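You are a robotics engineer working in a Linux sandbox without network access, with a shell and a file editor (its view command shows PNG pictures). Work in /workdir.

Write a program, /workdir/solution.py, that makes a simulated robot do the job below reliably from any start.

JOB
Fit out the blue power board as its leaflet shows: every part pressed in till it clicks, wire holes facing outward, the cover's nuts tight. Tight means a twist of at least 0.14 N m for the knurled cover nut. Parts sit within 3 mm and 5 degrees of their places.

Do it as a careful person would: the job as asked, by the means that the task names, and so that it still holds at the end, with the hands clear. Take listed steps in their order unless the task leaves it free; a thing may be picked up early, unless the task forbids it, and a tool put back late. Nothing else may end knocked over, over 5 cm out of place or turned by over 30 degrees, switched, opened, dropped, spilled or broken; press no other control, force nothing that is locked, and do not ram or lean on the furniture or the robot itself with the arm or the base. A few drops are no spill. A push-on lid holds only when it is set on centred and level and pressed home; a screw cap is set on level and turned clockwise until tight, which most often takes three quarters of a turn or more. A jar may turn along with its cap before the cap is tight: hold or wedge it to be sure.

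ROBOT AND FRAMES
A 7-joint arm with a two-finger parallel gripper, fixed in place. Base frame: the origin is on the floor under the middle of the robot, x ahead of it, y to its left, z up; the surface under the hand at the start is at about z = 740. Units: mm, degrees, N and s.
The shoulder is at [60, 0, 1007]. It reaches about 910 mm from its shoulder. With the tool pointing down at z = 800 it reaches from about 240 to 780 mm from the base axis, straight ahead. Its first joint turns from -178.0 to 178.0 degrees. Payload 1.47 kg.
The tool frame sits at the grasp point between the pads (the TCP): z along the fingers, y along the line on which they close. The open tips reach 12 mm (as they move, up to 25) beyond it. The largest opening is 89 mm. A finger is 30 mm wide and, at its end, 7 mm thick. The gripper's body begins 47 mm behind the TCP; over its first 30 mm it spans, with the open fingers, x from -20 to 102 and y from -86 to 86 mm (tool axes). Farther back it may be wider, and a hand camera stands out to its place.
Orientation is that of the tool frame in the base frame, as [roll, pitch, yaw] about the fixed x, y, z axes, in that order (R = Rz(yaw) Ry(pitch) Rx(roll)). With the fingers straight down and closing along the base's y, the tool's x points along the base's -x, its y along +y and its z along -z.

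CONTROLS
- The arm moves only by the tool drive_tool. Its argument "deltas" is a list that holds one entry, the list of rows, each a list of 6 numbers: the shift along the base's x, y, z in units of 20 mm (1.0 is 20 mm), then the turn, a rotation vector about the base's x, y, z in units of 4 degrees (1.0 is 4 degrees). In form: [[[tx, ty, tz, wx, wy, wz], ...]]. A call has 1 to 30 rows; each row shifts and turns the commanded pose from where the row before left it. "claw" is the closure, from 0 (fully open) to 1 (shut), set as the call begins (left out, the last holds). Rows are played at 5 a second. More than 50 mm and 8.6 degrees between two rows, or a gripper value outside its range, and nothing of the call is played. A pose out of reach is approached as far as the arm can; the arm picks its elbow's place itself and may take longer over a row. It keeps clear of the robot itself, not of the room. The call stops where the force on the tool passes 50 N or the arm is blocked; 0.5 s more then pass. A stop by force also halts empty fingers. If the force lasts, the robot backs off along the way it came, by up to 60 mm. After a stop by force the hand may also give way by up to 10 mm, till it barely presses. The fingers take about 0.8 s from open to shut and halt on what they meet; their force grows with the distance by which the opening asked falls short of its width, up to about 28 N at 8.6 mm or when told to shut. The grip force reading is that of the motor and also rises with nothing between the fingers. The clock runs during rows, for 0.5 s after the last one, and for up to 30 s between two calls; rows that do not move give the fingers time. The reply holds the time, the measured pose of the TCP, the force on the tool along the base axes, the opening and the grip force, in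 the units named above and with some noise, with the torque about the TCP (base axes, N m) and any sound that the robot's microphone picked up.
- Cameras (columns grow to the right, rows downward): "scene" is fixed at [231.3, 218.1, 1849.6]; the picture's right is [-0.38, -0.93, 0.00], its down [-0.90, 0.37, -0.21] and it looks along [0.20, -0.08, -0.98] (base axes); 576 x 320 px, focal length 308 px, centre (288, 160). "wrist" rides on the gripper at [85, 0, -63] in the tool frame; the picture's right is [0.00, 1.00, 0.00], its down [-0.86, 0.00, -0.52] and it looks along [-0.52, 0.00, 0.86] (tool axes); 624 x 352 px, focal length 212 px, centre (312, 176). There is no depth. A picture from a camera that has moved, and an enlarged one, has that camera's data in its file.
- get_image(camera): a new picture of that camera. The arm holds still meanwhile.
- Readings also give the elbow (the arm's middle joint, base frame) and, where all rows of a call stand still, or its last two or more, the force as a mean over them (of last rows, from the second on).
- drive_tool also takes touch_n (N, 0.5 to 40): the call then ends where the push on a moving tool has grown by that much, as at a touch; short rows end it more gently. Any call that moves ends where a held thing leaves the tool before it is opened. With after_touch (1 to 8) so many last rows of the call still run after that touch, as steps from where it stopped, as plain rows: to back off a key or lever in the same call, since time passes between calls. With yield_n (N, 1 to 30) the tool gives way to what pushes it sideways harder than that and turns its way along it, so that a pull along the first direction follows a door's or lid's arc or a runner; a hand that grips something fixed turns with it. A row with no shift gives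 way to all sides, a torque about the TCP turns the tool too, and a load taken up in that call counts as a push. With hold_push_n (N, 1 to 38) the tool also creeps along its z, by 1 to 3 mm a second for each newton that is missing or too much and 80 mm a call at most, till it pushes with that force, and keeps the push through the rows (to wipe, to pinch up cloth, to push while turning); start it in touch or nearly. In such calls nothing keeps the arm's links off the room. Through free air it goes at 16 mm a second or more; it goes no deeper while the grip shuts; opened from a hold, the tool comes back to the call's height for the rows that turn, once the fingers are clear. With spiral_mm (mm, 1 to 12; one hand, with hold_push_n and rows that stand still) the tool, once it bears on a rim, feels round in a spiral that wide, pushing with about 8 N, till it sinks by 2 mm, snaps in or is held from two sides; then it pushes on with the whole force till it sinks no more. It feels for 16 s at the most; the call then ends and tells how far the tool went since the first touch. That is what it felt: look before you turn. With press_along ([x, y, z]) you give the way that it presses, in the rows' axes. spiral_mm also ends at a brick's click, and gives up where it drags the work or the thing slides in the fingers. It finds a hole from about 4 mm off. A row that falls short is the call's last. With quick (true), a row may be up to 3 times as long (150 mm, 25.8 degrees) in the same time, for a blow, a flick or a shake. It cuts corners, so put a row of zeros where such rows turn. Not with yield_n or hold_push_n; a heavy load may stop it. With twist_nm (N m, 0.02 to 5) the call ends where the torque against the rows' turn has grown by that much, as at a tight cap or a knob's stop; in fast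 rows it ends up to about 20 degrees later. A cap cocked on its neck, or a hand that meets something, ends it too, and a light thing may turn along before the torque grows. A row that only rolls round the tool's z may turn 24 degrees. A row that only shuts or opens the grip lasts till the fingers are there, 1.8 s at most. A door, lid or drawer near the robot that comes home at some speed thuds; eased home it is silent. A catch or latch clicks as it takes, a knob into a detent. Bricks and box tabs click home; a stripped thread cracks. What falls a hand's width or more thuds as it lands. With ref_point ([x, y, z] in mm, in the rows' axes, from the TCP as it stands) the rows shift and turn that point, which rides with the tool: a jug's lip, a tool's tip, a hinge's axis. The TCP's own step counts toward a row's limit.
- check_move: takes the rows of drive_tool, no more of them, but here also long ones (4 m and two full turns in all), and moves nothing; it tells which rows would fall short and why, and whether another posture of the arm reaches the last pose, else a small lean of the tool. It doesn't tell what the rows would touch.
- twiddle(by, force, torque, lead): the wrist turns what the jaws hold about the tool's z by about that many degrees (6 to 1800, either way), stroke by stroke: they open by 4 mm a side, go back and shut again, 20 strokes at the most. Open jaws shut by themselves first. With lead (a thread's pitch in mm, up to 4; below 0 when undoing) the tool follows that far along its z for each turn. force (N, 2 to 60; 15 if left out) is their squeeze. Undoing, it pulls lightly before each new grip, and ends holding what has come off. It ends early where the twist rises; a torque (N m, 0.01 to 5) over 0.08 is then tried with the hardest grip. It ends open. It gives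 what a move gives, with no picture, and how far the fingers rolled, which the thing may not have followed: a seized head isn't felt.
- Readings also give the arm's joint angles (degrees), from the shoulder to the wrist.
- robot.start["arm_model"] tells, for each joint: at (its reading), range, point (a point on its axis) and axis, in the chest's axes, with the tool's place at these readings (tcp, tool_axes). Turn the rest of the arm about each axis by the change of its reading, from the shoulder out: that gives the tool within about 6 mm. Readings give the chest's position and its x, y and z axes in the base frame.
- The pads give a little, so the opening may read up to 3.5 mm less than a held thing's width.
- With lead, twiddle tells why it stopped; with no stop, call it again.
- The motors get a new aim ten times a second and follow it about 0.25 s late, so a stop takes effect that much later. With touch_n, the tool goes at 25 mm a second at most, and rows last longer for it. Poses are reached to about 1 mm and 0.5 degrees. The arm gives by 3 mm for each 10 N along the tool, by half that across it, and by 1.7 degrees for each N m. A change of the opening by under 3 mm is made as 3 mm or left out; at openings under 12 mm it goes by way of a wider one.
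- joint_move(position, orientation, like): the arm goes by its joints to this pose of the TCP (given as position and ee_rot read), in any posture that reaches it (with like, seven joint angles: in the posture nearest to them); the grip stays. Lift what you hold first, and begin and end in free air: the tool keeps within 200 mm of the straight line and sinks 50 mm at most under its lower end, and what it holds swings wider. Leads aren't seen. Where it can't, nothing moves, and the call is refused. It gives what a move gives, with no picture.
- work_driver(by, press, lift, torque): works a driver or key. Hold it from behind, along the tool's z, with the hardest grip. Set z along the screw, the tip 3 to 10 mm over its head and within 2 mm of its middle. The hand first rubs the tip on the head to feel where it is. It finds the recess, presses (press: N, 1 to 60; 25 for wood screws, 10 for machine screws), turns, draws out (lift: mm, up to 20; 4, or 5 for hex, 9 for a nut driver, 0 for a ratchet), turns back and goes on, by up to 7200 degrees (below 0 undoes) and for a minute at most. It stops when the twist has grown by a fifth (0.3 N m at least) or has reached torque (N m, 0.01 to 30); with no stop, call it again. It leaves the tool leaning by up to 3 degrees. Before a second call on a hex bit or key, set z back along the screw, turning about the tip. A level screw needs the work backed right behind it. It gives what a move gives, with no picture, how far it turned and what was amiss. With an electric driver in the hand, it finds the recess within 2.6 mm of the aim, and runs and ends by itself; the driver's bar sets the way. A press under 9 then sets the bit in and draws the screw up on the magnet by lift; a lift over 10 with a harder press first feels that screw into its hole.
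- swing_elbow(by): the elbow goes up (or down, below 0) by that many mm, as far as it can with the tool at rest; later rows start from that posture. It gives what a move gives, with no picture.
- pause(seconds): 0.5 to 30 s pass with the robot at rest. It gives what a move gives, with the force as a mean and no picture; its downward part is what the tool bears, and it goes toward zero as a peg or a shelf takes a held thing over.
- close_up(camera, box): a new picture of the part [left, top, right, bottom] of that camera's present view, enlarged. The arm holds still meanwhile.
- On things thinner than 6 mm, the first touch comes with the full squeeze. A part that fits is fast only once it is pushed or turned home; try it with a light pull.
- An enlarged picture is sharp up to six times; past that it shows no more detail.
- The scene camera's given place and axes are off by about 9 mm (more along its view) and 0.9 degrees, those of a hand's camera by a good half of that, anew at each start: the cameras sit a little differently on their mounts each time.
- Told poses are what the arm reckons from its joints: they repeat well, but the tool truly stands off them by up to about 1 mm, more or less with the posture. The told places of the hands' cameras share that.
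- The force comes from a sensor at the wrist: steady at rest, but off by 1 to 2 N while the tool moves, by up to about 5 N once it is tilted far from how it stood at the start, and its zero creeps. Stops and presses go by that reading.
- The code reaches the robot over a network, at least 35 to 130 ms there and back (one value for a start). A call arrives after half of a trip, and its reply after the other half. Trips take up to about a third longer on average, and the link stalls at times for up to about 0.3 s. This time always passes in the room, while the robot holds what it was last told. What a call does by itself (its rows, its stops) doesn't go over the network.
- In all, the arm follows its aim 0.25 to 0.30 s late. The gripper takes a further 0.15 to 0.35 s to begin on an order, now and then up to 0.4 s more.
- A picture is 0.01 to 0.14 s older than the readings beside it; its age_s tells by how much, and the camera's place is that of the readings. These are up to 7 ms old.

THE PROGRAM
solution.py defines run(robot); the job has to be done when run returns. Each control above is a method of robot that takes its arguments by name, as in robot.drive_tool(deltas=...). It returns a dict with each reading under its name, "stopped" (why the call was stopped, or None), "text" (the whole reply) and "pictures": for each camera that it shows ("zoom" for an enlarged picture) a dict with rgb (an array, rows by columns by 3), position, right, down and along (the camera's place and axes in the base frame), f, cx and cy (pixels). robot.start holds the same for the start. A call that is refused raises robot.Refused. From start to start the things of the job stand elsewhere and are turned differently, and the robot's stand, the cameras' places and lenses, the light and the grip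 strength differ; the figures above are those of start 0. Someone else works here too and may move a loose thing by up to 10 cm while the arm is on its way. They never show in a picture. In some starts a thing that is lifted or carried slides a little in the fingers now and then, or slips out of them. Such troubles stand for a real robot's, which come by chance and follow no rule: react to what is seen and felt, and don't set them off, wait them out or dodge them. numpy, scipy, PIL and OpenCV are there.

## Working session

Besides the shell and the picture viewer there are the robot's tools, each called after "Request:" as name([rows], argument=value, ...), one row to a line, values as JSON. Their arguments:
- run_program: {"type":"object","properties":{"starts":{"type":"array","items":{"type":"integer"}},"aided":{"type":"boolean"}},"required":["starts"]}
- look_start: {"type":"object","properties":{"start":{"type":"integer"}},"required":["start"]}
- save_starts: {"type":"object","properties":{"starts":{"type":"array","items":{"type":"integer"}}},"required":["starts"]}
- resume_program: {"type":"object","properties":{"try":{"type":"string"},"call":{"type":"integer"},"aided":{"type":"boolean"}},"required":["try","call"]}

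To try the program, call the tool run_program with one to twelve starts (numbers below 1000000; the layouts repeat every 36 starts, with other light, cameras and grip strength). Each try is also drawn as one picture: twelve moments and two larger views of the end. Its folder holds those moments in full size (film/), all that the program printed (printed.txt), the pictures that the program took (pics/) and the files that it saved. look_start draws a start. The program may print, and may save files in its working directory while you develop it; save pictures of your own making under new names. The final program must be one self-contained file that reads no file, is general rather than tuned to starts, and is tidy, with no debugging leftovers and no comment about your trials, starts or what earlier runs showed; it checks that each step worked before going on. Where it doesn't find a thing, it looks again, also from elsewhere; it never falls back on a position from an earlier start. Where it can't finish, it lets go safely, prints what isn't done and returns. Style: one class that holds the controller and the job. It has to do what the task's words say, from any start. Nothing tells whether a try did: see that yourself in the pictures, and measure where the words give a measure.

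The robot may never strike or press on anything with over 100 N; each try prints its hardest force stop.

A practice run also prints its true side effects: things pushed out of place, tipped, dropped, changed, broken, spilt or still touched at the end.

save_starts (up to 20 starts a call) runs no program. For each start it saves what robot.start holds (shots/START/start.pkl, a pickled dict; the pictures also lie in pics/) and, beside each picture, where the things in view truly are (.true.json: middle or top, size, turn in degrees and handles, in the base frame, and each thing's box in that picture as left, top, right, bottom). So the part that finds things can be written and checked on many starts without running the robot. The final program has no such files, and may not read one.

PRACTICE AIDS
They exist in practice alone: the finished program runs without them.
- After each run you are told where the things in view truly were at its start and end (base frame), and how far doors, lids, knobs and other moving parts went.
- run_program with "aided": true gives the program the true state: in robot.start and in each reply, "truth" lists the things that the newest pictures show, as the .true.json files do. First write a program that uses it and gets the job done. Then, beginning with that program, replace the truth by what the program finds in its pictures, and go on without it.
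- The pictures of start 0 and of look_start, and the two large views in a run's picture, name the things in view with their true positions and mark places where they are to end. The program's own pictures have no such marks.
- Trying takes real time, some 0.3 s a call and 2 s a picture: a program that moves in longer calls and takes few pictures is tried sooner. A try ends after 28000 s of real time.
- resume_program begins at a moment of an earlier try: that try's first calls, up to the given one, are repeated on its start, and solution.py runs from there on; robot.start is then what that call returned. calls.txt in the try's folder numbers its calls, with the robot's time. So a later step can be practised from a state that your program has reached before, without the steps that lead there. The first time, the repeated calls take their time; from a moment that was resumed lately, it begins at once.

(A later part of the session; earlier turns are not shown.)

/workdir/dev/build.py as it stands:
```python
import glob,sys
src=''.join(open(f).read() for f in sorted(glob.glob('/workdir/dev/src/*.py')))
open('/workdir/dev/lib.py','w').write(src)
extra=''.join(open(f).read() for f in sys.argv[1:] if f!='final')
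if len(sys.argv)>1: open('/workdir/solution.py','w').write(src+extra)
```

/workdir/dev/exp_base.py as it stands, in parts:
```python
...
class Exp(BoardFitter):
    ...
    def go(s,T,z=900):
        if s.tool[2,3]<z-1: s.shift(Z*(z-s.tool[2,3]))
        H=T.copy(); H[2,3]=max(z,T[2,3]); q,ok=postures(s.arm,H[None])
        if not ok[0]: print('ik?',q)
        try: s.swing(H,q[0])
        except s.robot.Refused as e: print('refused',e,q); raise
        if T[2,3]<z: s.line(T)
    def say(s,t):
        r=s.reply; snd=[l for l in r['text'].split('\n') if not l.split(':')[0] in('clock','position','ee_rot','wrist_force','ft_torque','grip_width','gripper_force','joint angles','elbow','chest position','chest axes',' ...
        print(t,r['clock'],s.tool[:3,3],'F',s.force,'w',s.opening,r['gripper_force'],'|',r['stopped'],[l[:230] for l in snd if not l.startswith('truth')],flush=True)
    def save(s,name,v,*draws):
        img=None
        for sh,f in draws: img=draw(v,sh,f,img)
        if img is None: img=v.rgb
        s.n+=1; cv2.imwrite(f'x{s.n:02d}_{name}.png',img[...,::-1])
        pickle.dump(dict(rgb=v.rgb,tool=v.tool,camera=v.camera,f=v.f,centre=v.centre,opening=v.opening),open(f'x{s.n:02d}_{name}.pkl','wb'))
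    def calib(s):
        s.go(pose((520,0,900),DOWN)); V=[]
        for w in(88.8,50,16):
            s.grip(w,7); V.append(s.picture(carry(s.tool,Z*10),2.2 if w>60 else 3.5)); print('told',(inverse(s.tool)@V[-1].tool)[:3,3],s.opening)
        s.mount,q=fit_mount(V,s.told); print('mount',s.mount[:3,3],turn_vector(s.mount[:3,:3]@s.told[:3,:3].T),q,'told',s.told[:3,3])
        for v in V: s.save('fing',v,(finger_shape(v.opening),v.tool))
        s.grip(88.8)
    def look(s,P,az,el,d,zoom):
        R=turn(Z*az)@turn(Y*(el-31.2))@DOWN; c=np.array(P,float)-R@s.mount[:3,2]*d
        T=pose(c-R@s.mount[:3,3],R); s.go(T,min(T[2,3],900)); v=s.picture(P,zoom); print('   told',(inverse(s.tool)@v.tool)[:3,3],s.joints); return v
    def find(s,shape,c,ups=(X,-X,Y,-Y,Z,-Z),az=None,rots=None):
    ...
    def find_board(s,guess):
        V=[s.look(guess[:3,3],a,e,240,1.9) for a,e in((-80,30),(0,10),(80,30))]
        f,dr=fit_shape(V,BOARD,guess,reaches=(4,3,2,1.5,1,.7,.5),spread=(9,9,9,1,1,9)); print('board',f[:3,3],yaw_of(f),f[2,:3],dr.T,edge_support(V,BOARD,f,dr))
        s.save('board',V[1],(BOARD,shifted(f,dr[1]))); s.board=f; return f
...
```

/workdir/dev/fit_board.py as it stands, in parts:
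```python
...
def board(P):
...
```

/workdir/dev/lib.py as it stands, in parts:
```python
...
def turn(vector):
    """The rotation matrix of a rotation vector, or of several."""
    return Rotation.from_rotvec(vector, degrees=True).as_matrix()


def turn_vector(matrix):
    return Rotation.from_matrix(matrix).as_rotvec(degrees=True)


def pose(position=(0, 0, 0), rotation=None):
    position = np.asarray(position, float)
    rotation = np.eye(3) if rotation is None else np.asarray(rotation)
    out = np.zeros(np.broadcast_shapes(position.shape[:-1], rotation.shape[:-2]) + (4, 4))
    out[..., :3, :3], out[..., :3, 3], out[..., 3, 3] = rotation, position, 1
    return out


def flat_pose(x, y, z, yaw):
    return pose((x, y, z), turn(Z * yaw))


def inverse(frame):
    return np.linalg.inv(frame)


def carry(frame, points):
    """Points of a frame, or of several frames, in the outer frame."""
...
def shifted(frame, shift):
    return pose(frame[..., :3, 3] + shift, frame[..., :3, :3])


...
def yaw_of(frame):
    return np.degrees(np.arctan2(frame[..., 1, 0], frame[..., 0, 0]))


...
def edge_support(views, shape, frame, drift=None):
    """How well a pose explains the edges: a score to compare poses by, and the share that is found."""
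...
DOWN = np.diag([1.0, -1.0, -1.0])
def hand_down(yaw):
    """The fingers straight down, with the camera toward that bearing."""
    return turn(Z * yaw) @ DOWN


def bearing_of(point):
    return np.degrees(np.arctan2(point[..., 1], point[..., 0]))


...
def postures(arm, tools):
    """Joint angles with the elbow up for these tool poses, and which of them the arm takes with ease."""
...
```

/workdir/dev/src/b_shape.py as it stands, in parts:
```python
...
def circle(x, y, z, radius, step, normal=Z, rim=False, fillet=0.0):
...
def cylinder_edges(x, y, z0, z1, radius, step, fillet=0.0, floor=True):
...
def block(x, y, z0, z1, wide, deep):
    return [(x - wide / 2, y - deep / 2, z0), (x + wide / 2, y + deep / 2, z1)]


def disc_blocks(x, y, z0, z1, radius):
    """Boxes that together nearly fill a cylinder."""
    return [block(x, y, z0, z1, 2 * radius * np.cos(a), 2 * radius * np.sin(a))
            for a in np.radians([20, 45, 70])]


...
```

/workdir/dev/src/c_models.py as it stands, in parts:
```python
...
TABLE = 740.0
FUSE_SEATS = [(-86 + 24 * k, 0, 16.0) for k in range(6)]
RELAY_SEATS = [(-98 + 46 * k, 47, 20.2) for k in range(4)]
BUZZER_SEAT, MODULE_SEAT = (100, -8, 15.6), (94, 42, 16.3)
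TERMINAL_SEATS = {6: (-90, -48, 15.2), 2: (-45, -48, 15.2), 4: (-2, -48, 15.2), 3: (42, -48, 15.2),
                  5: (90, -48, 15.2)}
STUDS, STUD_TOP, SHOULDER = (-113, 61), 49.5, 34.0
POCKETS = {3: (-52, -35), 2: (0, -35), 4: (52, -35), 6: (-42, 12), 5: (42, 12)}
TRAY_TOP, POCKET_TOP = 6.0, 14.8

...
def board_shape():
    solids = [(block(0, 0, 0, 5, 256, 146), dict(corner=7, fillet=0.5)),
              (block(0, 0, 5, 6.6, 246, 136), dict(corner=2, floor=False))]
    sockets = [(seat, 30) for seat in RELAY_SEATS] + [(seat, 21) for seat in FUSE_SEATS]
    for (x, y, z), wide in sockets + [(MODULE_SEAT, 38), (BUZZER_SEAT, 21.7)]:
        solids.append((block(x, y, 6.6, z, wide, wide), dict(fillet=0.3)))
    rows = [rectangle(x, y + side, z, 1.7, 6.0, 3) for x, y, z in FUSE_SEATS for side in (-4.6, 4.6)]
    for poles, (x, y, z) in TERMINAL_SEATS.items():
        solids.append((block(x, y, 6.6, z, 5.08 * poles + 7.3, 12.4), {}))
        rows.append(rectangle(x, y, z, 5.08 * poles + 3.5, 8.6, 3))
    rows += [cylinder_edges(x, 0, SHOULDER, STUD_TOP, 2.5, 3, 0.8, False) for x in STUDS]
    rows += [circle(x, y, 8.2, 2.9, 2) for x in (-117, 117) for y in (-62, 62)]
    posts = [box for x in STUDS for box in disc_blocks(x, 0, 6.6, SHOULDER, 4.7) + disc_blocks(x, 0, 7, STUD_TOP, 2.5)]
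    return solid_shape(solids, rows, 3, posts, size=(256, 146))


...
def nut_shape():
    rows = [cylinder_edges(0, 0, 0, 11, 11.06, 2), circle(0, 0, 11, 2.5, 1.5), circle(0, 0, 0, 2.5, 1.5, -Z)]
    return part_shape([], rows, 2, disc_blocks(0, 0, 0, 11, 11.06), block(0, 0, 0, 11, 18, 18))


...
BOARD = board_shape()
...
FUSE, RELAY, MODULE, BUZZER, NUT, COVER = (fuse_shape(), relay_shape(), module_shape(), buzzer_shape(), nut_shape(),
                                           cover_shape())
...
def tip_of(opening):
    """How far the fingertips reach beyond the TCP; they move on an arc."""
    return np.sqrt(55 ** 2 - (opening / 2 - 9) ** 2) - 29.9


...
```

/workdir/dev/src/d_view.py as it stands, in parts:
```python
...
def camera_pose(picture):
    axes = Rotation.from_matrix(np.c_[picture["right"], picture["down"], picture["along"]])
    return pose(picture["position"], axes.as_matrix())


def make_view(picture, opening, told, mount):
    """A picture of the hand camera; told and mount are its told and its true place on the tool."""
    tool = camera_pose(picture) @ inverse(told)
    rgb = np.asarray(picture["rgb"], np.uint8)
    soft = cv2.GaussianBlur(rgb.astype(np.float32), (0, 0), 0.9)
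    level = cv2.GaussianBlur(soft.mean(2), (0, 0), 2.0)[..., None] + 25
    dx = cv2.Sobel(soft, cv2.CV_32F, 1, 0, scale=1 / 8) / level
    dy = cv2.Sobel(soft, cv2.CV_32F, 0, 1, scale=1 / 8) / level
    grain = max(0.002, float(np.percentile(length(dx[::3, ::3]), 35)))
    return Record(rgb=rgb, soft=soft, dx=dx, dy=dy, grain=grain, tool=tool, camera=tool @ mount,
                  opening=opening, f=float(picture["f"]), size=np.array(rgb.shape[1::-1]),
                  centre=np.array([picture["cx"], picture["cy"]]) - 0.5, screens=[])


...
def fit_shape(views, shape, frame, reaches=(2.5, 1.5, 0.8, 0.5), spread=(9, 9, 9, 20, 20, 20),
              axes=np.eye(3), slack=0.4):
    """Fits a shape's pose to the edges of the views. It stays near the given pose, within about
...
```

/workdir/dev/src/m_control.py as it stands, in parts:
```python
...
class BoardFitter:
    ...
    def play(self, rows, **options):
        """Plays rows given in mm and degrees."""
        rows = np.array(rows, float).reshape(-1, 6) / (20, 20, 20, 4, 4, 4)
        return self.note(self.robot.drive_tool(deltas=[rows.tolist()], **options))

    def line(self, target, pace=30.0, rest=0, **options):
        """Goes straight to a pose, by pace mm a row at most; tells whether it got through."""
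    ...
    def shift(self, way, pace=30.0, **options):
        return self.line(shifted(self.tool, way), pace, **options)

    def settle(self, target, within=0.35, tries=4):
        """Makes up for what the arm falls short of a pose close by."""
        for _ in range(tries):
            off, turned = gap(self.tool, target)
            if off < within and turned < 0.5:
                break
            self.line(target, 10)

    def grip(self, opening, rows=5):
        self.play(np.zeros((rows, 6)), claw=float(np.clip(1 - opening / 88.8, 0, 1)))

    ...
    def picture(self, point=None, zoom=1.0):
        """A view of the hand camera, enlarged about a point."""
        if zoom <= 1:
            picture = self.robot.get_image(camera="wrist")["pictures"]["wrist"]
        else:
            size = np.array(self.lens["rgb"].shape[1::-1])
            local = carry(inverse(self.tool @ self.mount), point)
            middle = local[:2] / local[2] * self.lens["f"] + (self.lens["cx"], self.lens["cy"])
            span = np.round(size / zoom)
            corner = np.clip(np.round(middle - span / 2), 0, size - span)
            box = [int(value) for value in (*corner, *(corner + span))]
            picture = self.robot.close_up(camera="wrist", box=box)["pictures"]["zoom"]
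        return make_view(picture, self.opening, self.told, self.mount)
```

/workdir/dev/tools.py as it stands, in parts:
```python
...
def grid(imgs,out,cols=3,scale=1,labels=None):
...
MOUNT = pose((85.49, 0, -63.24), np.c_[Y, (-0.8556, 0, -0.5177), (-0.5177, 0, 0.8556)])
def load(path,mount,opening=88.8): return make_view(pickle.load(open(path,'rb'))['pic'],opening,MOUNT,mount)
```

```bash
cd /workdir && python3 - <<'E'
s=open('dev/src/c_models.py').read()
for a,b in [("0, 16.0)","0, 17.0)"),("47, 20.2)","47, 21.1)"),("(100, -8, 15.6), (94, 42, 16.3)","(100, -8, 16.6), (94, 42, 17.3)"),("15.2)","16.2)"),("49.5, 34.0","50.0, 35.0"),
 ("block(0, 0, 0, 5, 256","block(0, 0, 0, 6, 256"),("block(0, 0, 5, 6.6, 246","block(0, 0, 6, 7.6, 246"),("block(x, y, 6.6,","block(x, y, 7.6,"),("8.2, 2.9","9.2, 2.9"),("x, 0, 6.6, SHOULDER","x, 0, 7.6, SHOULDER"),("6.0, 14.8","6.0, 15.0"),
 ("[cylinder_edges(0, 0, 0, 11, 11.06, 2), circle(0, 0, 11, 2.5","[cylinder_edges(0, 0, 0, 12.7, 11.06, 2), circle(0, 0, 12.7, 2.5"),("disc_blocks(0, 0, 0, 11, 11.06), block(0, 0, 0, 11, 18","disc_blocks(0, 0, 0, 12.7, 11.06), block(0, 0, 0, 12.7, 18")]:
    assert a in s,a
    s=s.replace(a,b)
open('dev/src/c_models.py','w').write(s)
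s=open('dev/src/d_view.py').read()
s=s.replace('''def make_view(picture, opening, told, mount):
    """A picture of the hand camera; told and mount are its told and its true place on the tool."""
    tool = camera_pose(picture) @ inverse(told)
''','''def make_view(picture, opening, tool, mount):
    """A picture of the hand camera, with the tool's pose and the camera's true place on the tool."""
''')
open('dev/src/d_view.py','w').write(s)
s=open('dev/src/m_control.py').read()
s=s.replace("        return make_view(picture, self.opening, self.told, self.mount)","        self.lastpic=picture\n        return make_view(picture, self.opening, self.tool, self.mount)")
open('dev/src/m_control.py','w').write(s)
t=open('dev/tools.py').read()
t=t.replace("def load(path,mount,opening=88.8): return make_view(pickle.load(open(path,'rb'))['pic'],opening,MOUNT,mount)","def load(path,mount,opening=88.8):\n    p=pickle.load(open(path,'rb'))['pic']; return make_view(p,opening,camera_pose(p)@inverse(MOUNT),mount)")
open('dev/tools.py','w').write(t)
t=open('dev/exp_base.py').read()
t=t.replace("; print('told',(inverse(s.tool)@V[-1].tool)[:3,3],s.opening)","").replace("print('   told',(inverse(s.tool)@v.tool)[:3,3],s.joints); return v","return v")
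t+='''    def cmp(s,tag=''):
        D=inverse(s.tool)@camera_pose(s.lastpic)@inverse(s.told); print('cmp',tag,s.reply['position'],s.reply['ee_rot'],D[:3,3],turn_vector(D[:3,:3]),s.lastpic['position'],s.lastpic['along'])
    def down_grasp(s,P,xaxis,zc,w):
        # tool x along xaxis (world), vertical, tips at part height zc
        c=carry(P,(0,0,zc)); return pose(c+Z*tip_of(w),hand_down(bearing_of(np.array(xaxis))))
    def roll_grasp(s,P,up,tilt,za,hc,w):
        up=np.array(up,float); t=np.radians(tilt); z=-up*np.cos(t)-Z*np.sin(t); x=up*np.sin(t)-Z*np.cos(t); R=np.c_[x,np.cross(z,x),z]
        return P@pose(up*hc+Z*za-R@(-15.7,0,tip_of(w)),R)
    def take(s,T,w,shape,P,extra=12):
        s.grip(w+extra); s.go(shifted(T,Z*12),T[2,3]+70); s.settle(shifted(T,Z*12)); s.line(T,4,touch_n=4); s.say('down'); s.grip(0,9); s.say('shut')
        H=inverse(s.tool)@P; s.shift(Z*50); s.say('lift'); return s.inhand(shape,H)
    def inhand(s,shape,H):
        v=s.picture(carry(s.tool@H,shape.middle),4); f,_=fit_shape([v],shape,s.tool@H,reaches=(3,2,1.5,1,.7,.5,.4),spread=(2,1,2,3,8,3),axes=s.tool[:3,:3])
        H2=inverse(s.tool)@f; print('inhand',H2[:3,3]-H[:3,3],turn_vector(H2[:3,:3]@H[:3,:3].T),edge_support([v],shape,f)); s.save('hand',v,(shape,f)); return H2
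    def insert(s,shape,H,seat,sym=0,off=(0,0),maxf=32):
        S=s.board@flat_pose(*seat,sym); T=shifted(S,Z*(shape.pins+8))@inverse(H)
        s.go(T,T[2,3]+70); s.settle(T); v=s.picture(S[:3,3]+Z*10,3)
        f,_=fit_shape([v],shape,s.tool@H,reaches=(1.5,1,.7,.5,.4),spread=(1,.5,1,2,4,2),axes=s.tool[:3,:3]); v.screens=[(f,shape.boxes)]
        B,_=fit_shape([v],BOARD,s.board,reaches=(2,1.5,1,.7,.5,.4),spread=(3,3,.3,.2,.2,2)); v.screens=[]
        print('hover',(inverse(s.tool)@f)[:3,3]-H[:3,3],'board',carry(B,seat)-carry(s.board,seat),yaw_of(B)-yaw_of(s.board)); s.save('hover',v,(shape,f),(BOARD,B))
        H=inverse(s.tool)@f; S=B@flat_pose(seat[0]+off[0],seat[1]+off[1],seat[2],sym); T=shifted(S,Z*(shape.pins+3))@inverse(H); s.line(T,3); s.settle(T,.25)
        for k in range(26):
            s.shift(-Z*1.0,1,rest=2); e=inverse(S)@s.tool@H; snd=[l for l in s.reply['text'].split('\\n') if 'sound' in l or 'click' in l]
            print('   ',e[:3,3],s.force,snd)
            if s.force[2]>maxf or snd: break
        s.shift(-Z*1.0,1,rest=2); print('   +',(inverse(S)@s.tool@H)[:3,3],s.force)
        w=s.opening; s.grip(w+9); s.say('open'); s.shift(Z*25); v=s.picture(S[:3,3]+Z*10,4)
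        f,_=fit_shape([v],shape,S,reaches=(2,1.5,1,.7,.5,.4),spread=(.3,.3,5,2,2,2)); print('seated',(inverse(S)@f)[:3,3],edge_support([v],shape,f)); s.save('seated',v,(shape,f))
'''
open('dev/exp_base.py','w').write(t)
E
cat > dev/exp1.py <<'E'
def run(robot):
    s=Exp(robot); s.calib()
    for k in range(3): s.picture((520,0,740),6); s.cmp(); s.play(np.zeros((1,6)))
    for yaw in(90,-90,0):
        s.go(pose((520,0,900),hand_down(yaw))); s.picture((520,0,740),6); s.cmp('jm'); s.play(np.zeros((2,6))); s.cmp('rest'); s.picture((520,0,740),6); s.cmp('again')
    B=s.find_board(flat_pose(545,53,740,-89))
    P=s.find(MODULE,(367,362,754),[Z]); 
    H=s.take(s.down_grasp(P,P[:3,1]*np.sign(P[0,1]+P[1,1]),3,40),40,MODULE,P); s.insert(MODULE,H,MODULE_SEAT)
    s.grip(88.8)
    R=np.array([turn(Z*y)@turn(Y*t) for y in range(0,180,8) for t in range(-32,33,8)])
    P=s.find(FUSE,(595,-173,756),rots=R)
    c=carry(P,(0,0,6)); a=P[:3,1]*np.sign(P[1,1]); T=pose((c[0],c[1],756.5+tip_of(5)),hand_down(bearing_of(a)))
    Pv=flat_pose(c[0],c[1],P[2,3],yaw_of(P)); H=s.take(T,5,FUSE,Pv,14)
    s.insert(FUSE,H,FUSE_SEATS[3],0 if (inverse(H)[0,1]>0) else 180)
    s.grip(88.8)
    for x,y in((420,0),(550,0),(650,0),(350,-250)):
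        out=[]
        for yaw in range(-120,121,30):
            T=pose((x,y,880),hand_down(yaw+bearing_of(np.array([x,y])))@turn(Y*60)); q,ok=postures(s.arm,np.array([T,shifted(T,-Z*110)]))
            r='ik' if not ok.all() else ''
            if ok.all():
                try:
                    s.go(T,880); c=robot.check_move(deltas=[[[0,0,-2.5,0,0,0]]*2+[[0,0,-.5,0,0,0]]]); r='ok' if not c['would fall short'] or 'no' in str(c['would fall short'])[:4] else str(c['would fall short'])[:90]
                except robot.Refused as e: r='refused'
                s.go(pose((480,0,900),DOWN))
            print(x,y,yaw,np.round(q[1]),r)
E
python3 dev/build.py dev/exp_base.py dev/exp1.py
```

```text
(no output)
```

Request:
run_program(starts=[0])

```text
start 0: the program crashed; ended at 189 s after 162 calls; force stops 0; side effects: none; picture: runs/008_start0/film.png
truly, at the start (base frame, mm): blue power board middle [545.0, 53.0, 765.0], turned -89.0 degrees; clear fuse cover middle [665.0, 76.0, 747.0], turned -89.0 degrees; black relay middle [540.0, 404.0, 754.0], turned -136.0 degrees; grey relay middle [345.0, 166.0, 754.0], turned -28.0 degrees; yellow relay middle [668.0, 371.0, 754.0], turned 118.0 degrees; teal relay middle [620.0, 232.0, 761.0], turned 169.0 degrees; purple blade fuse middle [356.0, -325.0, 742.0], turned 132.0 degrees; orange blade fuse middle [452.0, -309.0, 742.0], turned -26.0 degrees; brown blade fuse middle [744.0, -298.0, 742.0], turned -75.0 degrees; red blade fuse middle [595.0, -173.0, 756.0], turned -12.0 degrees; blue blade fuse middle [673.0, -306.0, 742.0], turned 130.0 degrees; yellow blade fuse middle [469.0, -217.0, 749.0], turned -178.0 degrees; finned converter module middle [367.0, 362.0, 754.0],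 turned -167.0 degrees; round alarm buzzer middle [697.0, -76.0, 751.0], turned -34.0 degrees; six pole terminal middle [798.0, -312.0, 747.0], turned -86.0 degrees; two pole terminal middle [645.0, -138.0, 753.0], turned 113.0 degrees
truly, at the end (base frame, mm): blue power board middle [545.0, 53.0, 765.0], turned -89.0 degrees; clear fuse cover middle [665.0, 76.0, 747.0], turned -89.0 degrees; black relay middle [540.0, 404.0, 754.0], turned -136.0 degrees; grey relay middle [345.0, 166.0, 754.0], turned -28.0 degrees; yellow relay middle [668.0, 371.0, 754.0], turned 118.0 degrees; teal relay middle [620.0, 232.0, 761.0], turned 169.0 degrees; purple blade fuse middle [356.0, -325.0, 742.0], turned 132.0 degrees; orange blade fuse middle [452.0, -309.0, 742.0], turned -26.0 degrees; red blade fuse middle [545.0, 67.0, 761.0], turned -89.0 degrees; blue blade fuse middle [673.0, -306.0, 742.0], turned 130.0 degrees; yellow blade fuse middle [469.0, -217.0, 749.0], turned -178.0 degrees; finned converter module middle [589.0, -40.0, 766.0], turned -89.0 degrees; round alarm buzzer middle [697.0, -76.0, 751.0], turned -34.0 degrees; six pole terminal middle [798.0, -312.0, 747.0], turned -86.0 degrees; two pole terminal middle [645.0, -138.0, 753.0], turned 113.0 degrees; four pole terminal middle [634.0, -215.0, 753.0], turned 108.0 degrees
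]
 [-0.   -0.03  0.03]]
down 129.7 [ 596.9 -171.4  781.6] F [0.2 0.3 0.6] w 19.2 0.0 | None []
shut 132.6 [ 596.5 -171.4  781.9] F [-1.4   0.35  0.61] w 5.2 26.0 | None []
lift 133.6 [ 595.9 -171.2  831.3] F [0.1 0.  0.3] w 5.2 26.5 | None []
inhand [-0.94  0.09 -1.17] [ 1.23 -4.8  -1.56] (np.float64(18.096070646609096), np.float64(0.5821265957824999))
hover [ 0.16 -0.02  0.15] board [-0.02  0.29 -0.  ] 0.058557316504959545
    [-0.21 -0.55  9.17] [0.6  0.29 1.91] []
    [-0.21 -0.65  9.06] [-0.29  0.08  4.72] []
    [-0.21 -0.65  9.06] [-0.35  0.04  4.74] []
    [-0.33 -1.2   8.77] [ 0.13 -0.63  6.13] []
    [-0.23 -1.2   8.76] [-0.41 -0.76  7.81] []
    [-0.23 -1.3   8.06] [-0.38 -0.93  8.62] []
    [-0.23 -1.4   8.06] [-1.47 -1.03  9.99] []
    [-0.23 -1.4   7.96] [-2.46 -1.18 11.92] []
    [-0.34 -1.79  7.36] [-2.24 -1.14 12.52] []
    [-0.35 -2.14  6.26] [-3.04 -1.39 13.75] []
    [-0.36 -2.18  5.96] [-2.3  -0.76 14.55] []
    [-0.36 -2.18  5.96] [-2.07 -0.63 14.77] []
    [-0.36 -2.18  5.86] [-3.11 -0.66 16.76] []
    [-0.17 -2.02  2.67] [-1.81 -0.74 12.71] []
    [-0.12 -1.97  2.66] [-3.54 -2.15 15.54] []
    [-0.17 -2.02  2.67] [-3.76 -1.12 17.03] []
    [-0.12 -2.12  2.57] [-5.52 -2.48 19.47] []
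    [-0.07 -2.12  2.57] [-5.82 -1.44 21.08] []
    [-0.07 -2.17  2.47] [-6.83 -1.57 22.98] []
    [-0.07 -2.27  2.47] [-7.82 -1.7  25.02] []
    [-0.08 -2.37  2.47] [-8.84 -1.79 26.98] []
    [ 0.12 -2.37  2.27] [-9.79 -1.89 28.83] []
    [ 0.02 -2.67  1.67] [-9.79 -2.14 29.14] []
    [-0.19 -2.76  0.57] [-9.61 -2.45 29.16] []
    [-0.2  -3.15 -0.44] [-9.28 -2.12 28.43] []
    [-0.2  -3.2  -0.63] [-8.9  -2.49 29.58] []
   + [-0.2  -3.2  -0.63] [-10.    -2.69  31.91]
open 180.4 [545.7  67.1 785.1] F [0.4  0.55 0.69] w 14.0 0.1 | None []
seated [-0.09  0.02 -0.21] (np.float64(42.42217658865452), np.float64(0.7491891909234835))
Traceback (most recent call last):
  File "solution.py", line 879, in run
    s.go(T,880); c=robot.check_move(deltas=[[[0,0,-2.5,0,0,0]]*2+[[0,0,-.5,0,0,0]]]); r='ok' if not c['would fall short'] or 'no' in str(c['would fall short'])[:4] else str(c['would fall short'])[:90]
                                                                                                    ~^^^^^^^^^^^^^^^^^^^^
KeyError: 'would fall short'
```

```bash
cd /workdir && head -62 runs/008_start0/printed.txt; cat > dev/show.py <<'E'
import sys,glob; sys.path.insert(0,'/workdir/dev')
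import cv2,numpy as np
from tools import grid
d=sorted(glob.glob(f'/workdir/runs/{sys.argv[1]}*'))[-1]; fs=[]
for p in sys.argv[2:]: fs+=sorted(glob.glob(f'{d}/{p}*.png'))
grid([cv2.imread(f)[::-1,::-1,::-1] for f in fs],'/workdir/pics/a.png',3,labels=[f.split('/')[-1] for f in fs])
E
python3 dev/show.py 008 'x*hand' 'x*hover' 'x*seated'
```

```text
mount [ 90.26   3.71 -75.73] [-0.5  -0.51  0.55] 0.9721040736471696 told [ 85.7   0.3 -63.1]
cmp  [520.0, 0.4, 900.6] [-179.9, 0.1, 0.0] [-0.53 -0.46  0.02] [-0.06 -0.02  0.02] [605.3   0.5 963.5] [-0.52  0.   -0.85]
cmp  [520.0, 0.4, 900.6] [-179.9, 0.1, 0.0] [-0.53 -0.46  0.02] [-0.06 -0.02  0.02] [605.3   0.5 963.5] [-0.52  0.   -0.85]
cmp  [520.0, 0.4, 900.6] [-179.9, 0.1, 0.0] [-0.53 -0.45  0.02] [-0.07 -0.02  0.01] [605.3   0.5 963.5] [-0.52 -0.   -0.85]
cmp jm [519.8, -0.5, 899.4] [180.0, 0.1, 90.1] [ 0.2  -0.94 -0.24] [ 0.01  0.   -0.02] [519.   85.5 962.6] [ 0.   -0.52 -0.85]
cmp rest [519.8, -0.5, 899.4] [180.0, 0.1, 90.0] [ 0.19 -0.94 -0.24] [ 0.01  0.   -0.12] [519.   85.5 962.6] [ 0.   -0.52 -0.85]
cmp again [519.8, -0.5, 899.4] [180.0, 0.1, 90.0] [ 0.19 -0.85 -0.24] [ 0.02  0.   -0.05] [519.2  85.5 962.6] [ 0.   -0.52 -0.85]
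cmp jm [519.8, -0.7, 899.4] [-179.9, 0.2, -90.0] [-0.77  0.19 -0.12] [-0.01  0.05 -0.05] [519.3 -85.8 962.4] [ 0.    0.52 -0.85]
cmp rest [519.8, -0.6, 899.3] [-179.9, 0.2, -89.9] [-0.67  0.19 -0.22] [-0.01  0.05  0.05] [519.3 -85.8 962.4] [ 0.    0.52 -0.85]
cmp again [519.8, -0.6, 899.3] [-179.9, 0.2, -89.9] [-0.77  0.1  -0.13] [-0.02  0.05 -0.02] [519.5 -85.7 962.3] [-0.    0.52 -0.85]
cmp jm [520.2, 0.2, 900.6] [-179.9, 0.1, -0.2] [-0.73 -0.67 -0.07] [-0.05 -0.02 -0.06] [605.3   0.3 963.6] [-0.52  0.   -0.85]
cmp rest [520.0, 0.1, 900.4] [-179.9, 0.1, -0.1] [-0.53 -0.77 -0.27] [-0.05 -0.02  0.04] [605.3   0.3 963.6] [-0.52  0.   -0.85]
cmp again [520.0, 0.1, 900.4] [-179.9, 0.1, -0.1] [-0.65 -0.69 -0.  ] [-0.05 -0.04  0.06] [605.2   0.2 963.3] [-0.52  0.   -0.85]
board [544.74  52.25 740.36] -88.82605240111315 [-0.  0.  1.] [[-0.04  0.1  -0.06]
 [ 0.47 -0.01 -0.46]
 [ 0.05 -0.33  0.28]] (np.float64(1658.8393343551259), np.float64(0.7419296658357568))
find [[323.11, 0.71], [31.38, 0.34], [-27.24, 0.26]] [367.   362.33 754.64] low 740.5311754794019 up [ 0. -0.  1.] yaw -166.70820178354978 [[ 0.21  0.12 -0.34]
 [ 0.12  0.08 -0.2 ]
 [-0.2   0.04  0.16]]
down 55.1 [367.1 362.7 774. ] F [0.2 0.4 0.3] w 51.6 0.1 | None []
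shut 57.9 [367.1 362.6 774.2] F [0.33 0.32 0.1 ] w 40.0 27.8 | None []
lift 58.9 [367.1 362.7 823.7] F [ 0.2  0.2 -0.5] w 40.0 28.2 | None []
inhand [-0.51  0.11  0.37] [-0.15 -0.33 -0.05] (np.float64(327.2743280907133), np.float64(0.6869047290928072))
ik? [[ -4.47  17.54  -0.   111.25   0.08  51.29 174.37]]
hover [ 0.16 -0.03  0.07] board [0.71 0.09 0.03] -0.037936753272560964
    [-0.32 -0.54  8.02] [ 0.14  0.14 -0.36] []
    [-0.07 -0.09  7.52] [ 1.04 -0.72  0.28] []
    [-0.01 -0.05  6.82] [ 1.   -0.64  1.38] []
    [-0.01 -0.05  6.52] [ 0.5  -0.19  2.16] []
    [-0.01 -0.05  6.02] [-0.34  0.06  3.55] []
    [-0.01 -0.05  5.92] [-0.86  0.1   4.54] []
    [-0.01 -0.05  5.62] [-1.7   0.2   6.12] []
    [ 0.19 -0.2   5.32] [-2.68  0.28  8.01] []
    [0.2  0.1  4.52] [-3.54  0.23  9.11] []
    [0.2  0.09 4.32] [-4.02  0.28  9.9 ] []
    [ 0.09 -0.1   4.02] [-4.79  0.27 11.41] []
    [ 0.09 -0.1   3.92] [-5.07  0.32 11.92] []
    [ 0.09 -0.1   3.62] [-5.93  0.46 13.38] []
    [-0.11 -0.1   3.22] [-6.91  0.58 15.2 ] []
    [ 0.1  -0.11  0.32] [-5.25  0.43 12.54] []
    [ 0.15 -0.01  0.32] [-5.79  0.49 13.91] []
    [ 0.15 -0.06  0.22] [-6.73  0.61 15.91] []
    [ 0.15 -0.06  0.22] [-6.7   0.59 15.92] []
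    [0.15 0.04 0.02] [-5.67  0.16 16.68] []
    [ 0.15  0.08 -0.08] [-7.08  0.18 18.85] []
    [ 0.15  0.23 -0.18] [-8.38  0.22 20.69] []
    [ 0.16  0.58 -0.88] [-8.54  0.33 21.49] []
    [ 0.17  0.98 -1.88] [-8.56  0.39 21.16] []
    [-0.02  1.58 -3.08] [-8.47  0.4  21.19] []
    [-0.02  1.73 -3.28] [-7.43 -0.1  21.3 ] []
    [ 0.19  2.07 -4.18] [-7.26 -0.06 21.17] []
   + [ 0.09  2.12 -5.28] [-7.52  0.03 21.21]
open 108.3 [590.3 -40.8 780.5] F [-0.05  0.19  0.29] w 49.2 0.0 | None []
seated [-0.06  0.    0.26] (np.float64(391.3533857854206), np.float64(0.7626591905724361))
find [[30.94, 0.64], [21.93, 0.55], [16.17, 0.44]] [ 595.97 -171.81  755.81] low 746.184333766938 up [0.17 0.04 0.98] yaw 167.4477360669118 [[-0.05  0.11 -0.07]
 [-0.02  0.02  0.  ]
 [-0.   -0.03  0.03]]
down 129.7 [ 596.9 -171.4  781.6] F [0.2 0.3 0.6] w 19.2 0.0 | None []
shut 132.6 [ 596.5 -171.4  781.9] F [-1.4   0.35  0.61] w 5.2 26.0 | None []
lift 133.6 [ 595.9 -171.2  831.3] F [0.1 0.  0.3] w 5.2 26.5 | None []
inhand [-0.94  0.09 -1.17] [ 1.23 -4.8  -1.56] (np.float64(18.096070646609096), np.float64(0.5821265957824999))
hover [ 0.16 -0.02  0.15] board [-0.02  0.29 -0.  ] 0.058557316504959545
```

View /workdir/pics/a.png

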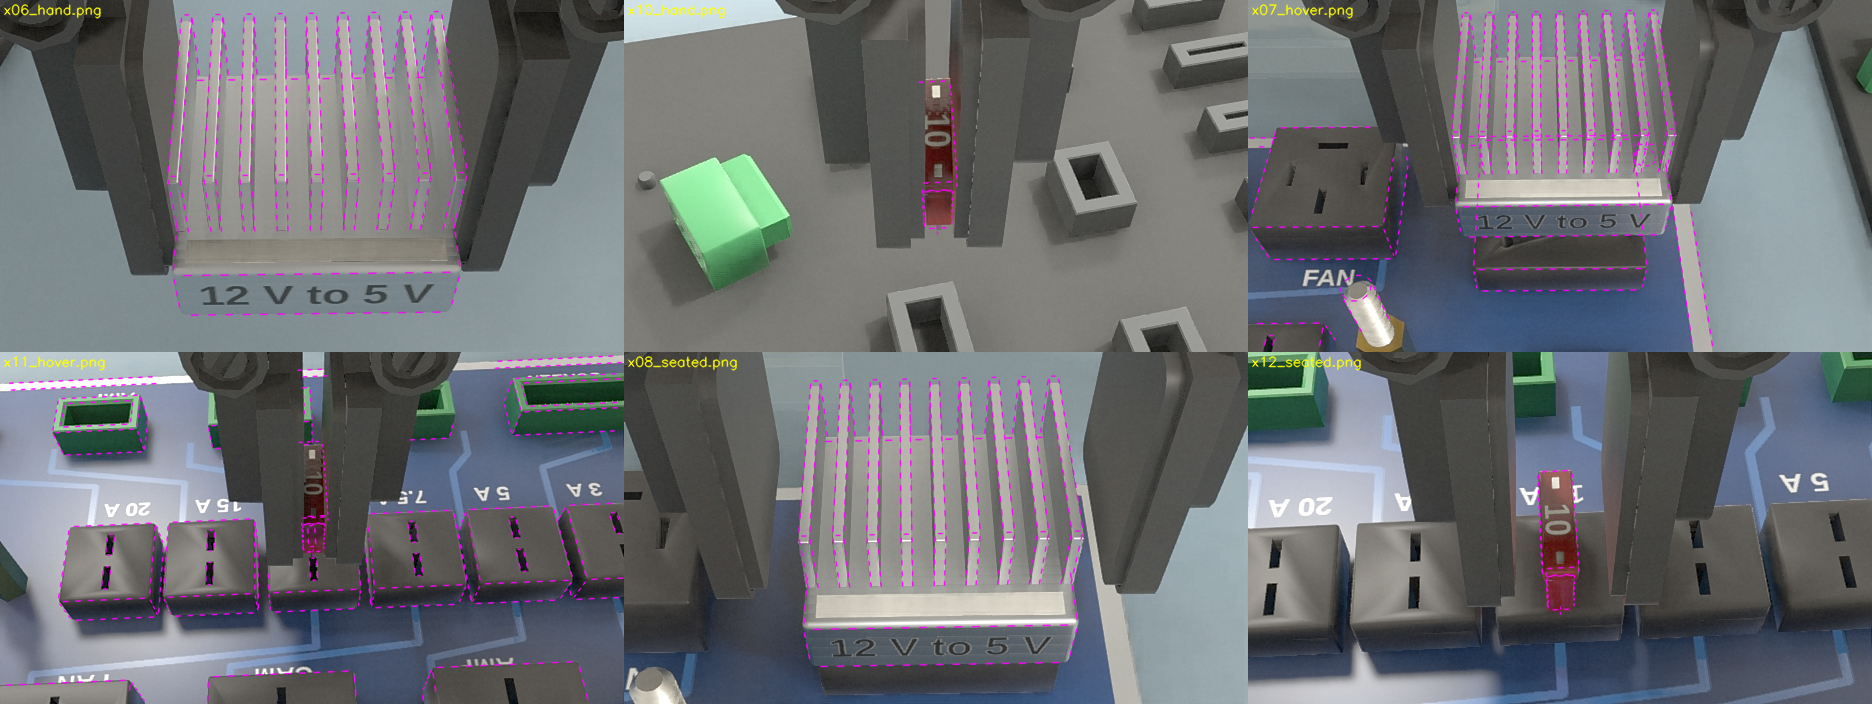

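```bash
cd /workdir && python3 - <<'E'
t=open('dev/exp_base.py').read()
a=t.index("        for k in range(26):"); b=t.index("        w=s.opening; s.grip(w+9)")
t=t[:a]+'''        for k in range(30):
            f=s.force; s.shift(np.r_[f[:2]*.2*(f[2]>2),-1.0],3,rest=2); e=inverse(S)@s.tool@H; snd=s.extra()
            if k%3==0 or snd or f[2]>s.force[2]+.5: print('   ',e[:3,3],s.force,snd)
            if s.force[2]>maxf or e[2,3]<-1.5: break
        s.shift(Z*s.force[2]*.5,3,rest=2); print('   relax',(inverse(S)@s.tool@H)[:3,3],s.force,s.extra())
        for k in range(2): s.shift(Z*1,3,rest=2); print('   pull',(inverse(S)@s.tool@H)[:3,3],s.force,s.extra())
'''+t[b:]
t+='''        s.grip(0,8); top=shape.body[1,2]; T=pose(carry(S,(0,0,top+3+tip_of(0))),s.tool[:3,:3]); s.line(T,10); s.settle(T)
        for k in range(12):
            f=s.force; s.shift(np.r_[f[:2]*.2*(f[2]>2),-2.5],3,rest=2); snd=s.extra()
            if k%3==0 or snd or s.force[2]>33: print('   press',(inverse(S)@s.tool)[:3,3]-Z*(top+tip_of(0)),s.force,snd)
            if s.force[2]>33: break
        s.shift(Z*50)
    def extra(s):
        return [l[:200] for l in s.reply['text'].split('\\n') if l and not l.split(':')[0] in('clock','position','ee_rot','wrist_force','ft_torque','grip_width','gripper_force','joint angles','elbow','chest position','chest axes','mean force') and 'joints allow' not in l and not l.startswith('truth')]
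'''
open('dev/exp_base.py','w').write(t)
E
cat > dev/exp1.py <<'E'
def run(robot):
    s=Exp(robot); s.calib()
    B=s.find_board(flat_pose(545,53,740,-89))
    P=s.find(MODULE,(367,362,754),[Z]); 
    H=s.take(s.down_grasp(P,P[:3,1]*np.sign(P[0,1]+P[1,1]),3,40),40,MODULE,P); s.insert(MODULE,H,MODULE_SEAT)
    print(s.reply['text'])
    s.grip(88.8)
    R=np.array([turn(Z*y)@turn(Y*t) for y in range(0,180,8) for t in range(-32,33,8)])
    P=s.find(FUSE,(595,-173,756),rots=R)
    c=carry(P,(0,0,6)); a=P[:3,1]*np.sign(P[1,1]); T=pose((c[0],c[1],756.5+tip_of(5)),hand_down(bearing_of(a)))
    Pv=flat_pose(c[0],c[1],P[2,3],yaw_of(P)); H=s.take(T,5,FUSE,Pv,14)
    s.insert(FUSE,H,FUSE_SEATS[3],0 if (inverse(H)[0,1]>0) else 180)
    s.grip(30)
    for x,y in((400,0),(520,0),(640,0)):
        out=[]
        for yaw in range(0,151,25):
            T=pose((x,y,900),hand_down(yaw+bearing_of(np.array([x,y])))@turn(Y*60)); q,ok=postures(s.arm,np.array([T,shifted(T,-Z*135)]))
            r='ik'
            if ok.all():
                try:
                    s.go(T,900); c=robot.check_move(deltas=[[[0,0,-2.25,0,0,0]]*3]); r=str(c.get('would fall short','ok'))[:120]
                except robot.Refused as e: r='refused'
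                s.go(pose((480,0,900),DOWN))
            print(x,y,yaw,np.round(q[1]),r)
E
python3 dev/build.py dev/exp_base.py dev/exp1.py
```

```text
(no output)
```

Request:
run_program(starts=[0])

```text
start 0: the program ran to its end; ended at 282 s after 196 calls; force stops 0; side effects: none; picture: runs/009_start0/film.png
truly, at the start (base frame, mm): blue power board middle [545.0, 53.0, 765.0], turned -89.0 degrees; clear fuse cover middle [665.0, 76.0, 747.0], turned -89.0 degrees; black relay middle [540.0, 404.0, 754.0], turned -136.0 degrees; grey relay middle [345.0, 166.0, 754.0], turned -28.0 degrees; yellow relay middle [668.0, 371.0, 754.0], turned 118.0 degrees; teal relay middle [620.0, 232.0, 761.0], turned 169.0 degrees; purple blade fuse middle [356.0, -325.0, 742.0], turned 132.0 degrees; orange blade fuse middle [452.0, -309.0, 742.0], turned -26.0 degrees; brown blade fuse middle [744.0, -298.0, 742.0], turned -75.0 degrees; red blade fuse middle [595.0, -173.0, 756.0], turned -12.0 degrees; blue blade fuse middle [673.0, -306.0, 742.0], turned 130.0 degrees; yellow blade fuse middle [469.0, -217.0, 749.0], turned -178.0 degrees; finned converter module middle [367.0, 362.0, 754.0], turned -167.0 degrees; round alarm buzzer middle [697.0, -76.0, 751.0], turned -34.0 degrees; six pole terminal middle [798.0, -312.0, 747.0], turned -86.0 degrees; two pole terminal middle [645.0, -138.0, 753.0], turned 113.0 degrees
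truly, at the end (base frame, mm): blue power board middle [545.0, 53.0, 765.0], turned -89.0 degrees; clear fuse cover middle [665.0, 76.0, 747.0], turned -89.0 degrees; black relay middle [540.0, 404.0, 754.0], turned -136.0 degrees; grey relay middle [345.0, 166.0, 754.0], turned -28.0 degrees; yellow relay middle [668.0, 371.0, 754.0], turned 118.0 degrees; teal relay middle [620.0, 232.0, 761.0], turned 169.0 degrees; purple blade fuse middle [356.0, -325.0, 742.0], turned 132.0 degrees; orange blade fuse middle [452.0, -309.0, 742.0], turned -26.0 degrees; yellow blade fuse middle [469.0, -217.0, 749.0], turned -178.0 degrees; finned converter module middle [585.0, 40.0, 774.0], turned -29.0 degrees; round alarm buzzer middle [697.0, -76.0, 751.0], turned -34.0 degrees; six pole terminal middle [798.0, -312.0, 747.0], turned -86.0 degrees; four pole terminal middle [633.0, -215.0, 753.0], turned 108.0 degrees; three pole terminal middle [722.0, -164.0, 747.0], turned -77.0 degrees; five pole terminal middle [380.0, -76.0, 747.0], turned -160.0 degrees; knurled cover nut middle [438.0, 59.0, 746.0], turned -15.0 degrees
[-0.09  0.04  0.06]
 [ 0.01  0.02 -0.03]
 [ 0.03 -0.01 -0.01]]
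down 120.2 [ 596.9 -173.   781.2] F [0.3 0.1 0.3] w 18.8 0.0 | None []
shut 123.0 [ 596.  -172.5  781.7] F [-1.7   0.56  1.32] w 5.6 26.4 | None []
lift 124.3 [ 596.5 -172.7  831.4] F [0.1 0.  0.1] w 0.0 22.5 | stopped in row 2: the held thing left the tool; the commanded pose is now the measured one ['stopped in row 2: the held thing left the tool; the commanded pose is now the measured one']
inhand [-0.09 -0.   -0.07] [ 0.    0.19 -0.  ] (np.float64(1.2293670092184539), np.float64(0.9645221863223069))
hover [0.14 0.   0.11] board [-0.17  0.2   0.15] 0.049146579280176184
    [ 0.68 -0.05  8.44] [0.18 0.33 0.05] []
    [ 0.87 -0.15  5.14] [0.05 0.38 0.43] []
    [ 0.87 -0.25  2.44] [0.21 0.34 0.45] []
    [ 0.96 -0.36 -0.46] [0.02 0.41 0.54] []
   relax [ 0.97  0.04 -1.56] [-0.03  0.25  0.37] []
   pull [ 0.87 -0.25 -0.66] [0.1  0.12 0.48] []
   pull [ 0.77 -0.25  0.54] [0.32 0.17 0.65] []
open 154.8 [543.5  67.7 786. ] F [0.35 0.21 0.61] w 10.0 0.2 | None []
seated [ 0.02 -0.   -0.82] (np.float64(-11.219289785558967), np.float64(0.15872877299952473))
   press [-0.19  0.17  1.07] [0.18 0.12 0.36] []
   press [-0.29  0.07 -6.33] [0.23 0.1  0.5 ] []
   press [  0.22   0.66 -11.03] [-2.48 -0.43  6.55] []
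   press [  0.22   0.66 -11.13] [-5.05 -1.01 18.74] []
400 0 0 [  -0.   58.    0.  167.    0. -105.    0.] ik
400 0 25 [ -21.    8.   -0.  168.  132.   57. -177.] ik
400 0 50 [ -30.   14.   -0.  157.   94.   59. -170.] ok
400 0 75 [ -31.   21.   -0.  144.   66.   65. -164.] ok
400 0 100 [ -27.   29.    0.  128.   46.   75. -162.] ok
400 0 125 [ -20.   36.    0.  114.   30.   85. -164.] ok
400 0 150 [ -12.   42.    0.  103.   16.   94. -170.] ok
520 0 0 [ -0.  46.   0. 153.   0. -79.  -0.] ok
520 0 25 [ -12.   19.   -0.  147.  137.   49. -169.] ik
520 0 50 [ -20.   24.    0.  138.   99.   56. -160.] ok
520 0 75 [ -23.   32.    0.  123.   69.   66. -153.] ok
520 0 100 [ -22.   42.    0.  104.   48.   81. -151.] ok
520 0 125 [ -17.   53.    0.   82.   32.   97. -154.] ok
520 0 150 [ -10.   65.    0.   60.   18.  112. -163.] ok
640 0 0 [ -0.  48.  -0. 133.   0. -60.  -0.] ok
640 0 25 [  -7.   32.    0.  124.  135.   41. -160.] ik
640 0 50 [ -15.   37.    0.  115.   97.   52. -148.] ok
640 0 75 [ -19.   47.    0.   97.   68.   68. -141.] ok
640 0 100 [ -19.   62.    0.   69.   49.   90. -138.] ok
640 0 125 [ -17.   98.    0.   30.   44.  128. -127.] ik
640 0 150 [  2.  17.   1. 176. 172.  60.  33.] ik
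```

```bash
cd /workdir && head -75 runs/009_start0/printed.txt | cut -c1-220
```

```text
mount [ 90.26   3.71 -75.73] [-0.5  -0.51  0.55] 0.9721033250088897 told [ 85.7   0.3 -63.1]
board [544.66  52.25 740.11] -88.78624992533115 [-0.  0.  1.] [[ 0.04 -0.04 -0.  ]
 [ 0.5   0.01 -0.51]
 [-0.01 -0.19  0.21]] (np.float64(1670.609989217913), np.float64(0.7459218823441159))
find [[320.37, 0.71], [33.96, 0.34], [-23.31, 0.27]] [366.92 362.26 754.93] low 740.8103023240739 up [ 0. -0.  1.] yaw -166.71777767993225 [[ 0.22  0.03 -0.25]
 [-0.09  0.15 -0.05]
 [-0.25  0.2   0.05]]
down 39.8 [366.6 362.6 774.1] F [-0.2  0.3  0.1] w 51.6 0.1 | None []
shut 42.5 [366.4 362.6 774.1] F [-0.34  0.16 -0.03] w 40.0 27.3 | None []
lift 43.5 [367.1 362.4 824.5] F [-0.3  0.2 -0.8] w 40.0 27.6 | None []
inhand [-0.25 -0.45  0.97] [-0.44 -0.29  0.46] (np.float64(343.1827498976137), np.float64(0.7007958110490873))
ik? [[ -4.28  17.63  -0.   111.12  -0.56  51.46 174.79]]
hover [-0.13  0.02  0.07] board [0.54 0.08 0.14] 0.0032983415436831365
    [-0.93 -0.06  8.07] [-0.14  0.18  0.  ] []
    [-0.84 -0.37  5.17] [0.09 0.22 0.01] []
    [-0.73 -0.18  2.27] [ 0.03 -0.04 -0.02] []
    [-0.73 -0.28 -0.93] [ 0.32 -0.03  0.07] []
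   relax [-0.63 -0.19 -1.73] [ 0.02 -0.31  0.16] []
   pull [-0.63 -0.19 -1.73] [ 0.02 -0.32  0.18] []
   pull [-0.83 -0.18 -0.73] [ 0.22 -0.08 -0.04] []
open 76.4 [588.3 -39.6 786.1] F [ 0.22 -0.01 -0.06] w 10.0 0.0 | None []
seated [0.   0.02 1.41] (np.float64(-50.38571536385079), np.float64(0.1965856970428616))
   press [-0.03 -0.47  0.5 ] [ 0.33  0.11 -0.18] []
   press [-0.02 -0.19 -7.6 ] [ 0.05 -0.01  0.16] []
   press [ -0.33  -0.69 -15.  ] [ 0.17 -0.09 -0.01] []
   press [ -0.21  -0.21 -20.7 ] [-1.55  0.46  3.28] []
clock: 98.8
position: [587.3, -40.5, 825.9]
ee_rot: [-178.8, -0.3, -178.4]
wrist_force: [0.0, 0.2, 0.2]
ft_torque: [-0.03, 0.01, 0.0]
grip_width: 0.0
gripper_force: 22.7
joint angles: [4.8, 21.8, -9.4, 113.4, 3.2, 45.3, 172.1]
elbow: [217.0, 5.0, 1260.1]
joints allow a turn about the tool's z of: [40.0, -360.0]
chest position: [-0.1, -0.1, 1007.1]
chest axes: [[1.0, 0.0, 0.0], [0.0, 1.0, 0.0], [0.0, 0.0, 1.0]]
find [[38.11, 0.73], [22.91, 0.56], [19.3, 0.47]] [ 595.95 -171.92  756.33] low 746.7605473978745 up [0.21 0.04 0.98] yaw 167.06244238741266 [[-0.09  0.04  0.06]
 [ 0.01  0.02 -0.03]
 [ 0.03 -0.01 -0.01]]
down 120.2 [ 596.9 -173.   781.2] F [0.3 0.1 0.3] w 18.8 0.0 | None []
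shut 123.0 [ 596.  -172.5  781.7] F [-1.7   0.56  1.32] w 5.6 26.4 | None []
lift 124.3 [ 596.5 -172.7  831.4] F [0.1 0.  0.1] w 0.0 22.5 | stopped in row 2: the held thing left the tool; the commanded pose is now the measured one ['stopped in row 2: the held thing left the tool; the commanded po
inhand [-0.09 -0.   -0.07] [ 0.    0.19 -0.  ] (np.float64(1.2293670092184539), np.float64(0.9645221863223069))
hover [0.14 0.   0.11] board [-0.17  0.2   0.15] 0.049146579280176184
    [ 0.68 -0.05  8.44] [0.18 0.33 0.05] []
    [ 0.87 -0.15  5.14] [0.05 0.38 0.43] []
    [ 0.87 -0.25  2.44] [0.21 0.34 0.45] []
    [ 0.96 -0.36 -0.46] [0.02 0.41 0.54] []
   relax [ 0.97  0.04 -1.56] [-0.03  0.25  0.37] []
   pull [ 0.87 -0.25 -0.66] [0.1  0.12 0.48] []
   pull [ 0.77 -0.25  0.54] [0.32 0.17 0.65] []
open 154.8 [543.5  67.7 786. ] F [0.35 0.21 0.61] w 10.0 0.2 | None []
seated [ 0.02 -0.   -0.82] (np.float64(-11.219289785558967), np.float64(0.15872877299952473))
   press [-0.19  0.17  1.07] [0.18 0.12 0.36] []
   press [-0.29  0.07 -6.33] [0.23 0.1  0.5 ] []
   press [  0.22   0.66 -11.03] [-2.48 -0.43  6.55] []
   press [  0.22   0.66 -11.13] [-5.05 -1.01 18.74] []
400 0 0 [  -0.   58.    0.  167.    0. -105.    0.] ik
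400 0 25 [ -21.    8.   -0.  168.  132.   57. -177.] ik
400 0 50 [ -30.   14.   -0.  157.   94.   59. -170.] ok
400 0 75 [ -31.   21.   -0.  144.   66.   65. -164.] ok
400 0 100 [ -27.   29.    0.  128.   46.   75. -162.] ok
400 0 125 [ -20.   36.    0.  114.   30.   85. -164.] ok
400 0 150 [ -12.   42.    0.  103.   16.   94. -170.] ok
520 0 0 [ -0.  46.   0. 153.   0. -79.  -0.] ok
520 0 25 [ -12.   19.   -0.  147.  137.   49. -169.] ik
520 0 50 [ -20.   24.    0.  138.   99.   56. -160.] ok
520 0 75 [ -23.   32.    0.  123.   69.   66. -153.] ok
520 0 100 [ -22.   42.    0.  104.   48.   81. -151.] ok
520 0 125 [ -17.   53.    0.   82.   32.   97. -154.] ok
520 0 150 [ -10.   65.    0.   60.   18.  112. -163.] ok
640 0 0 [ -0.  48.  -0. 133.   0. -60.  -0.] ok
640 0 25 [  -7.   32.    0.  124.  135.   41. -160.] ik
```

```bash
cd /workdir && sed -n 20,32p runs/009_start0/calls.txt | cut -c1-260; echo; grep -n "left the tool" -B3 -A1 runs/009_start0/calls.txt | cut -c1-300; python3 dev/show.py 009 'x*hand' 'x*hover' 'x*seated'
```

```text
20 27.8 s close_up
21 29.9 s joint_move
22 30.0 s close_up
23 32.8 s drive_tool
24 33.5 s drive_tool
25 34.5 s joint_move
26 35.5 s drive_tool
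27 36.2 s drive_tool
28 37.0 s drive_tool
29 37.8 s drive_tool
30 38.6 s drive_tool
31 39.8 s drive_tool
32 42.5 s drive_tool
```

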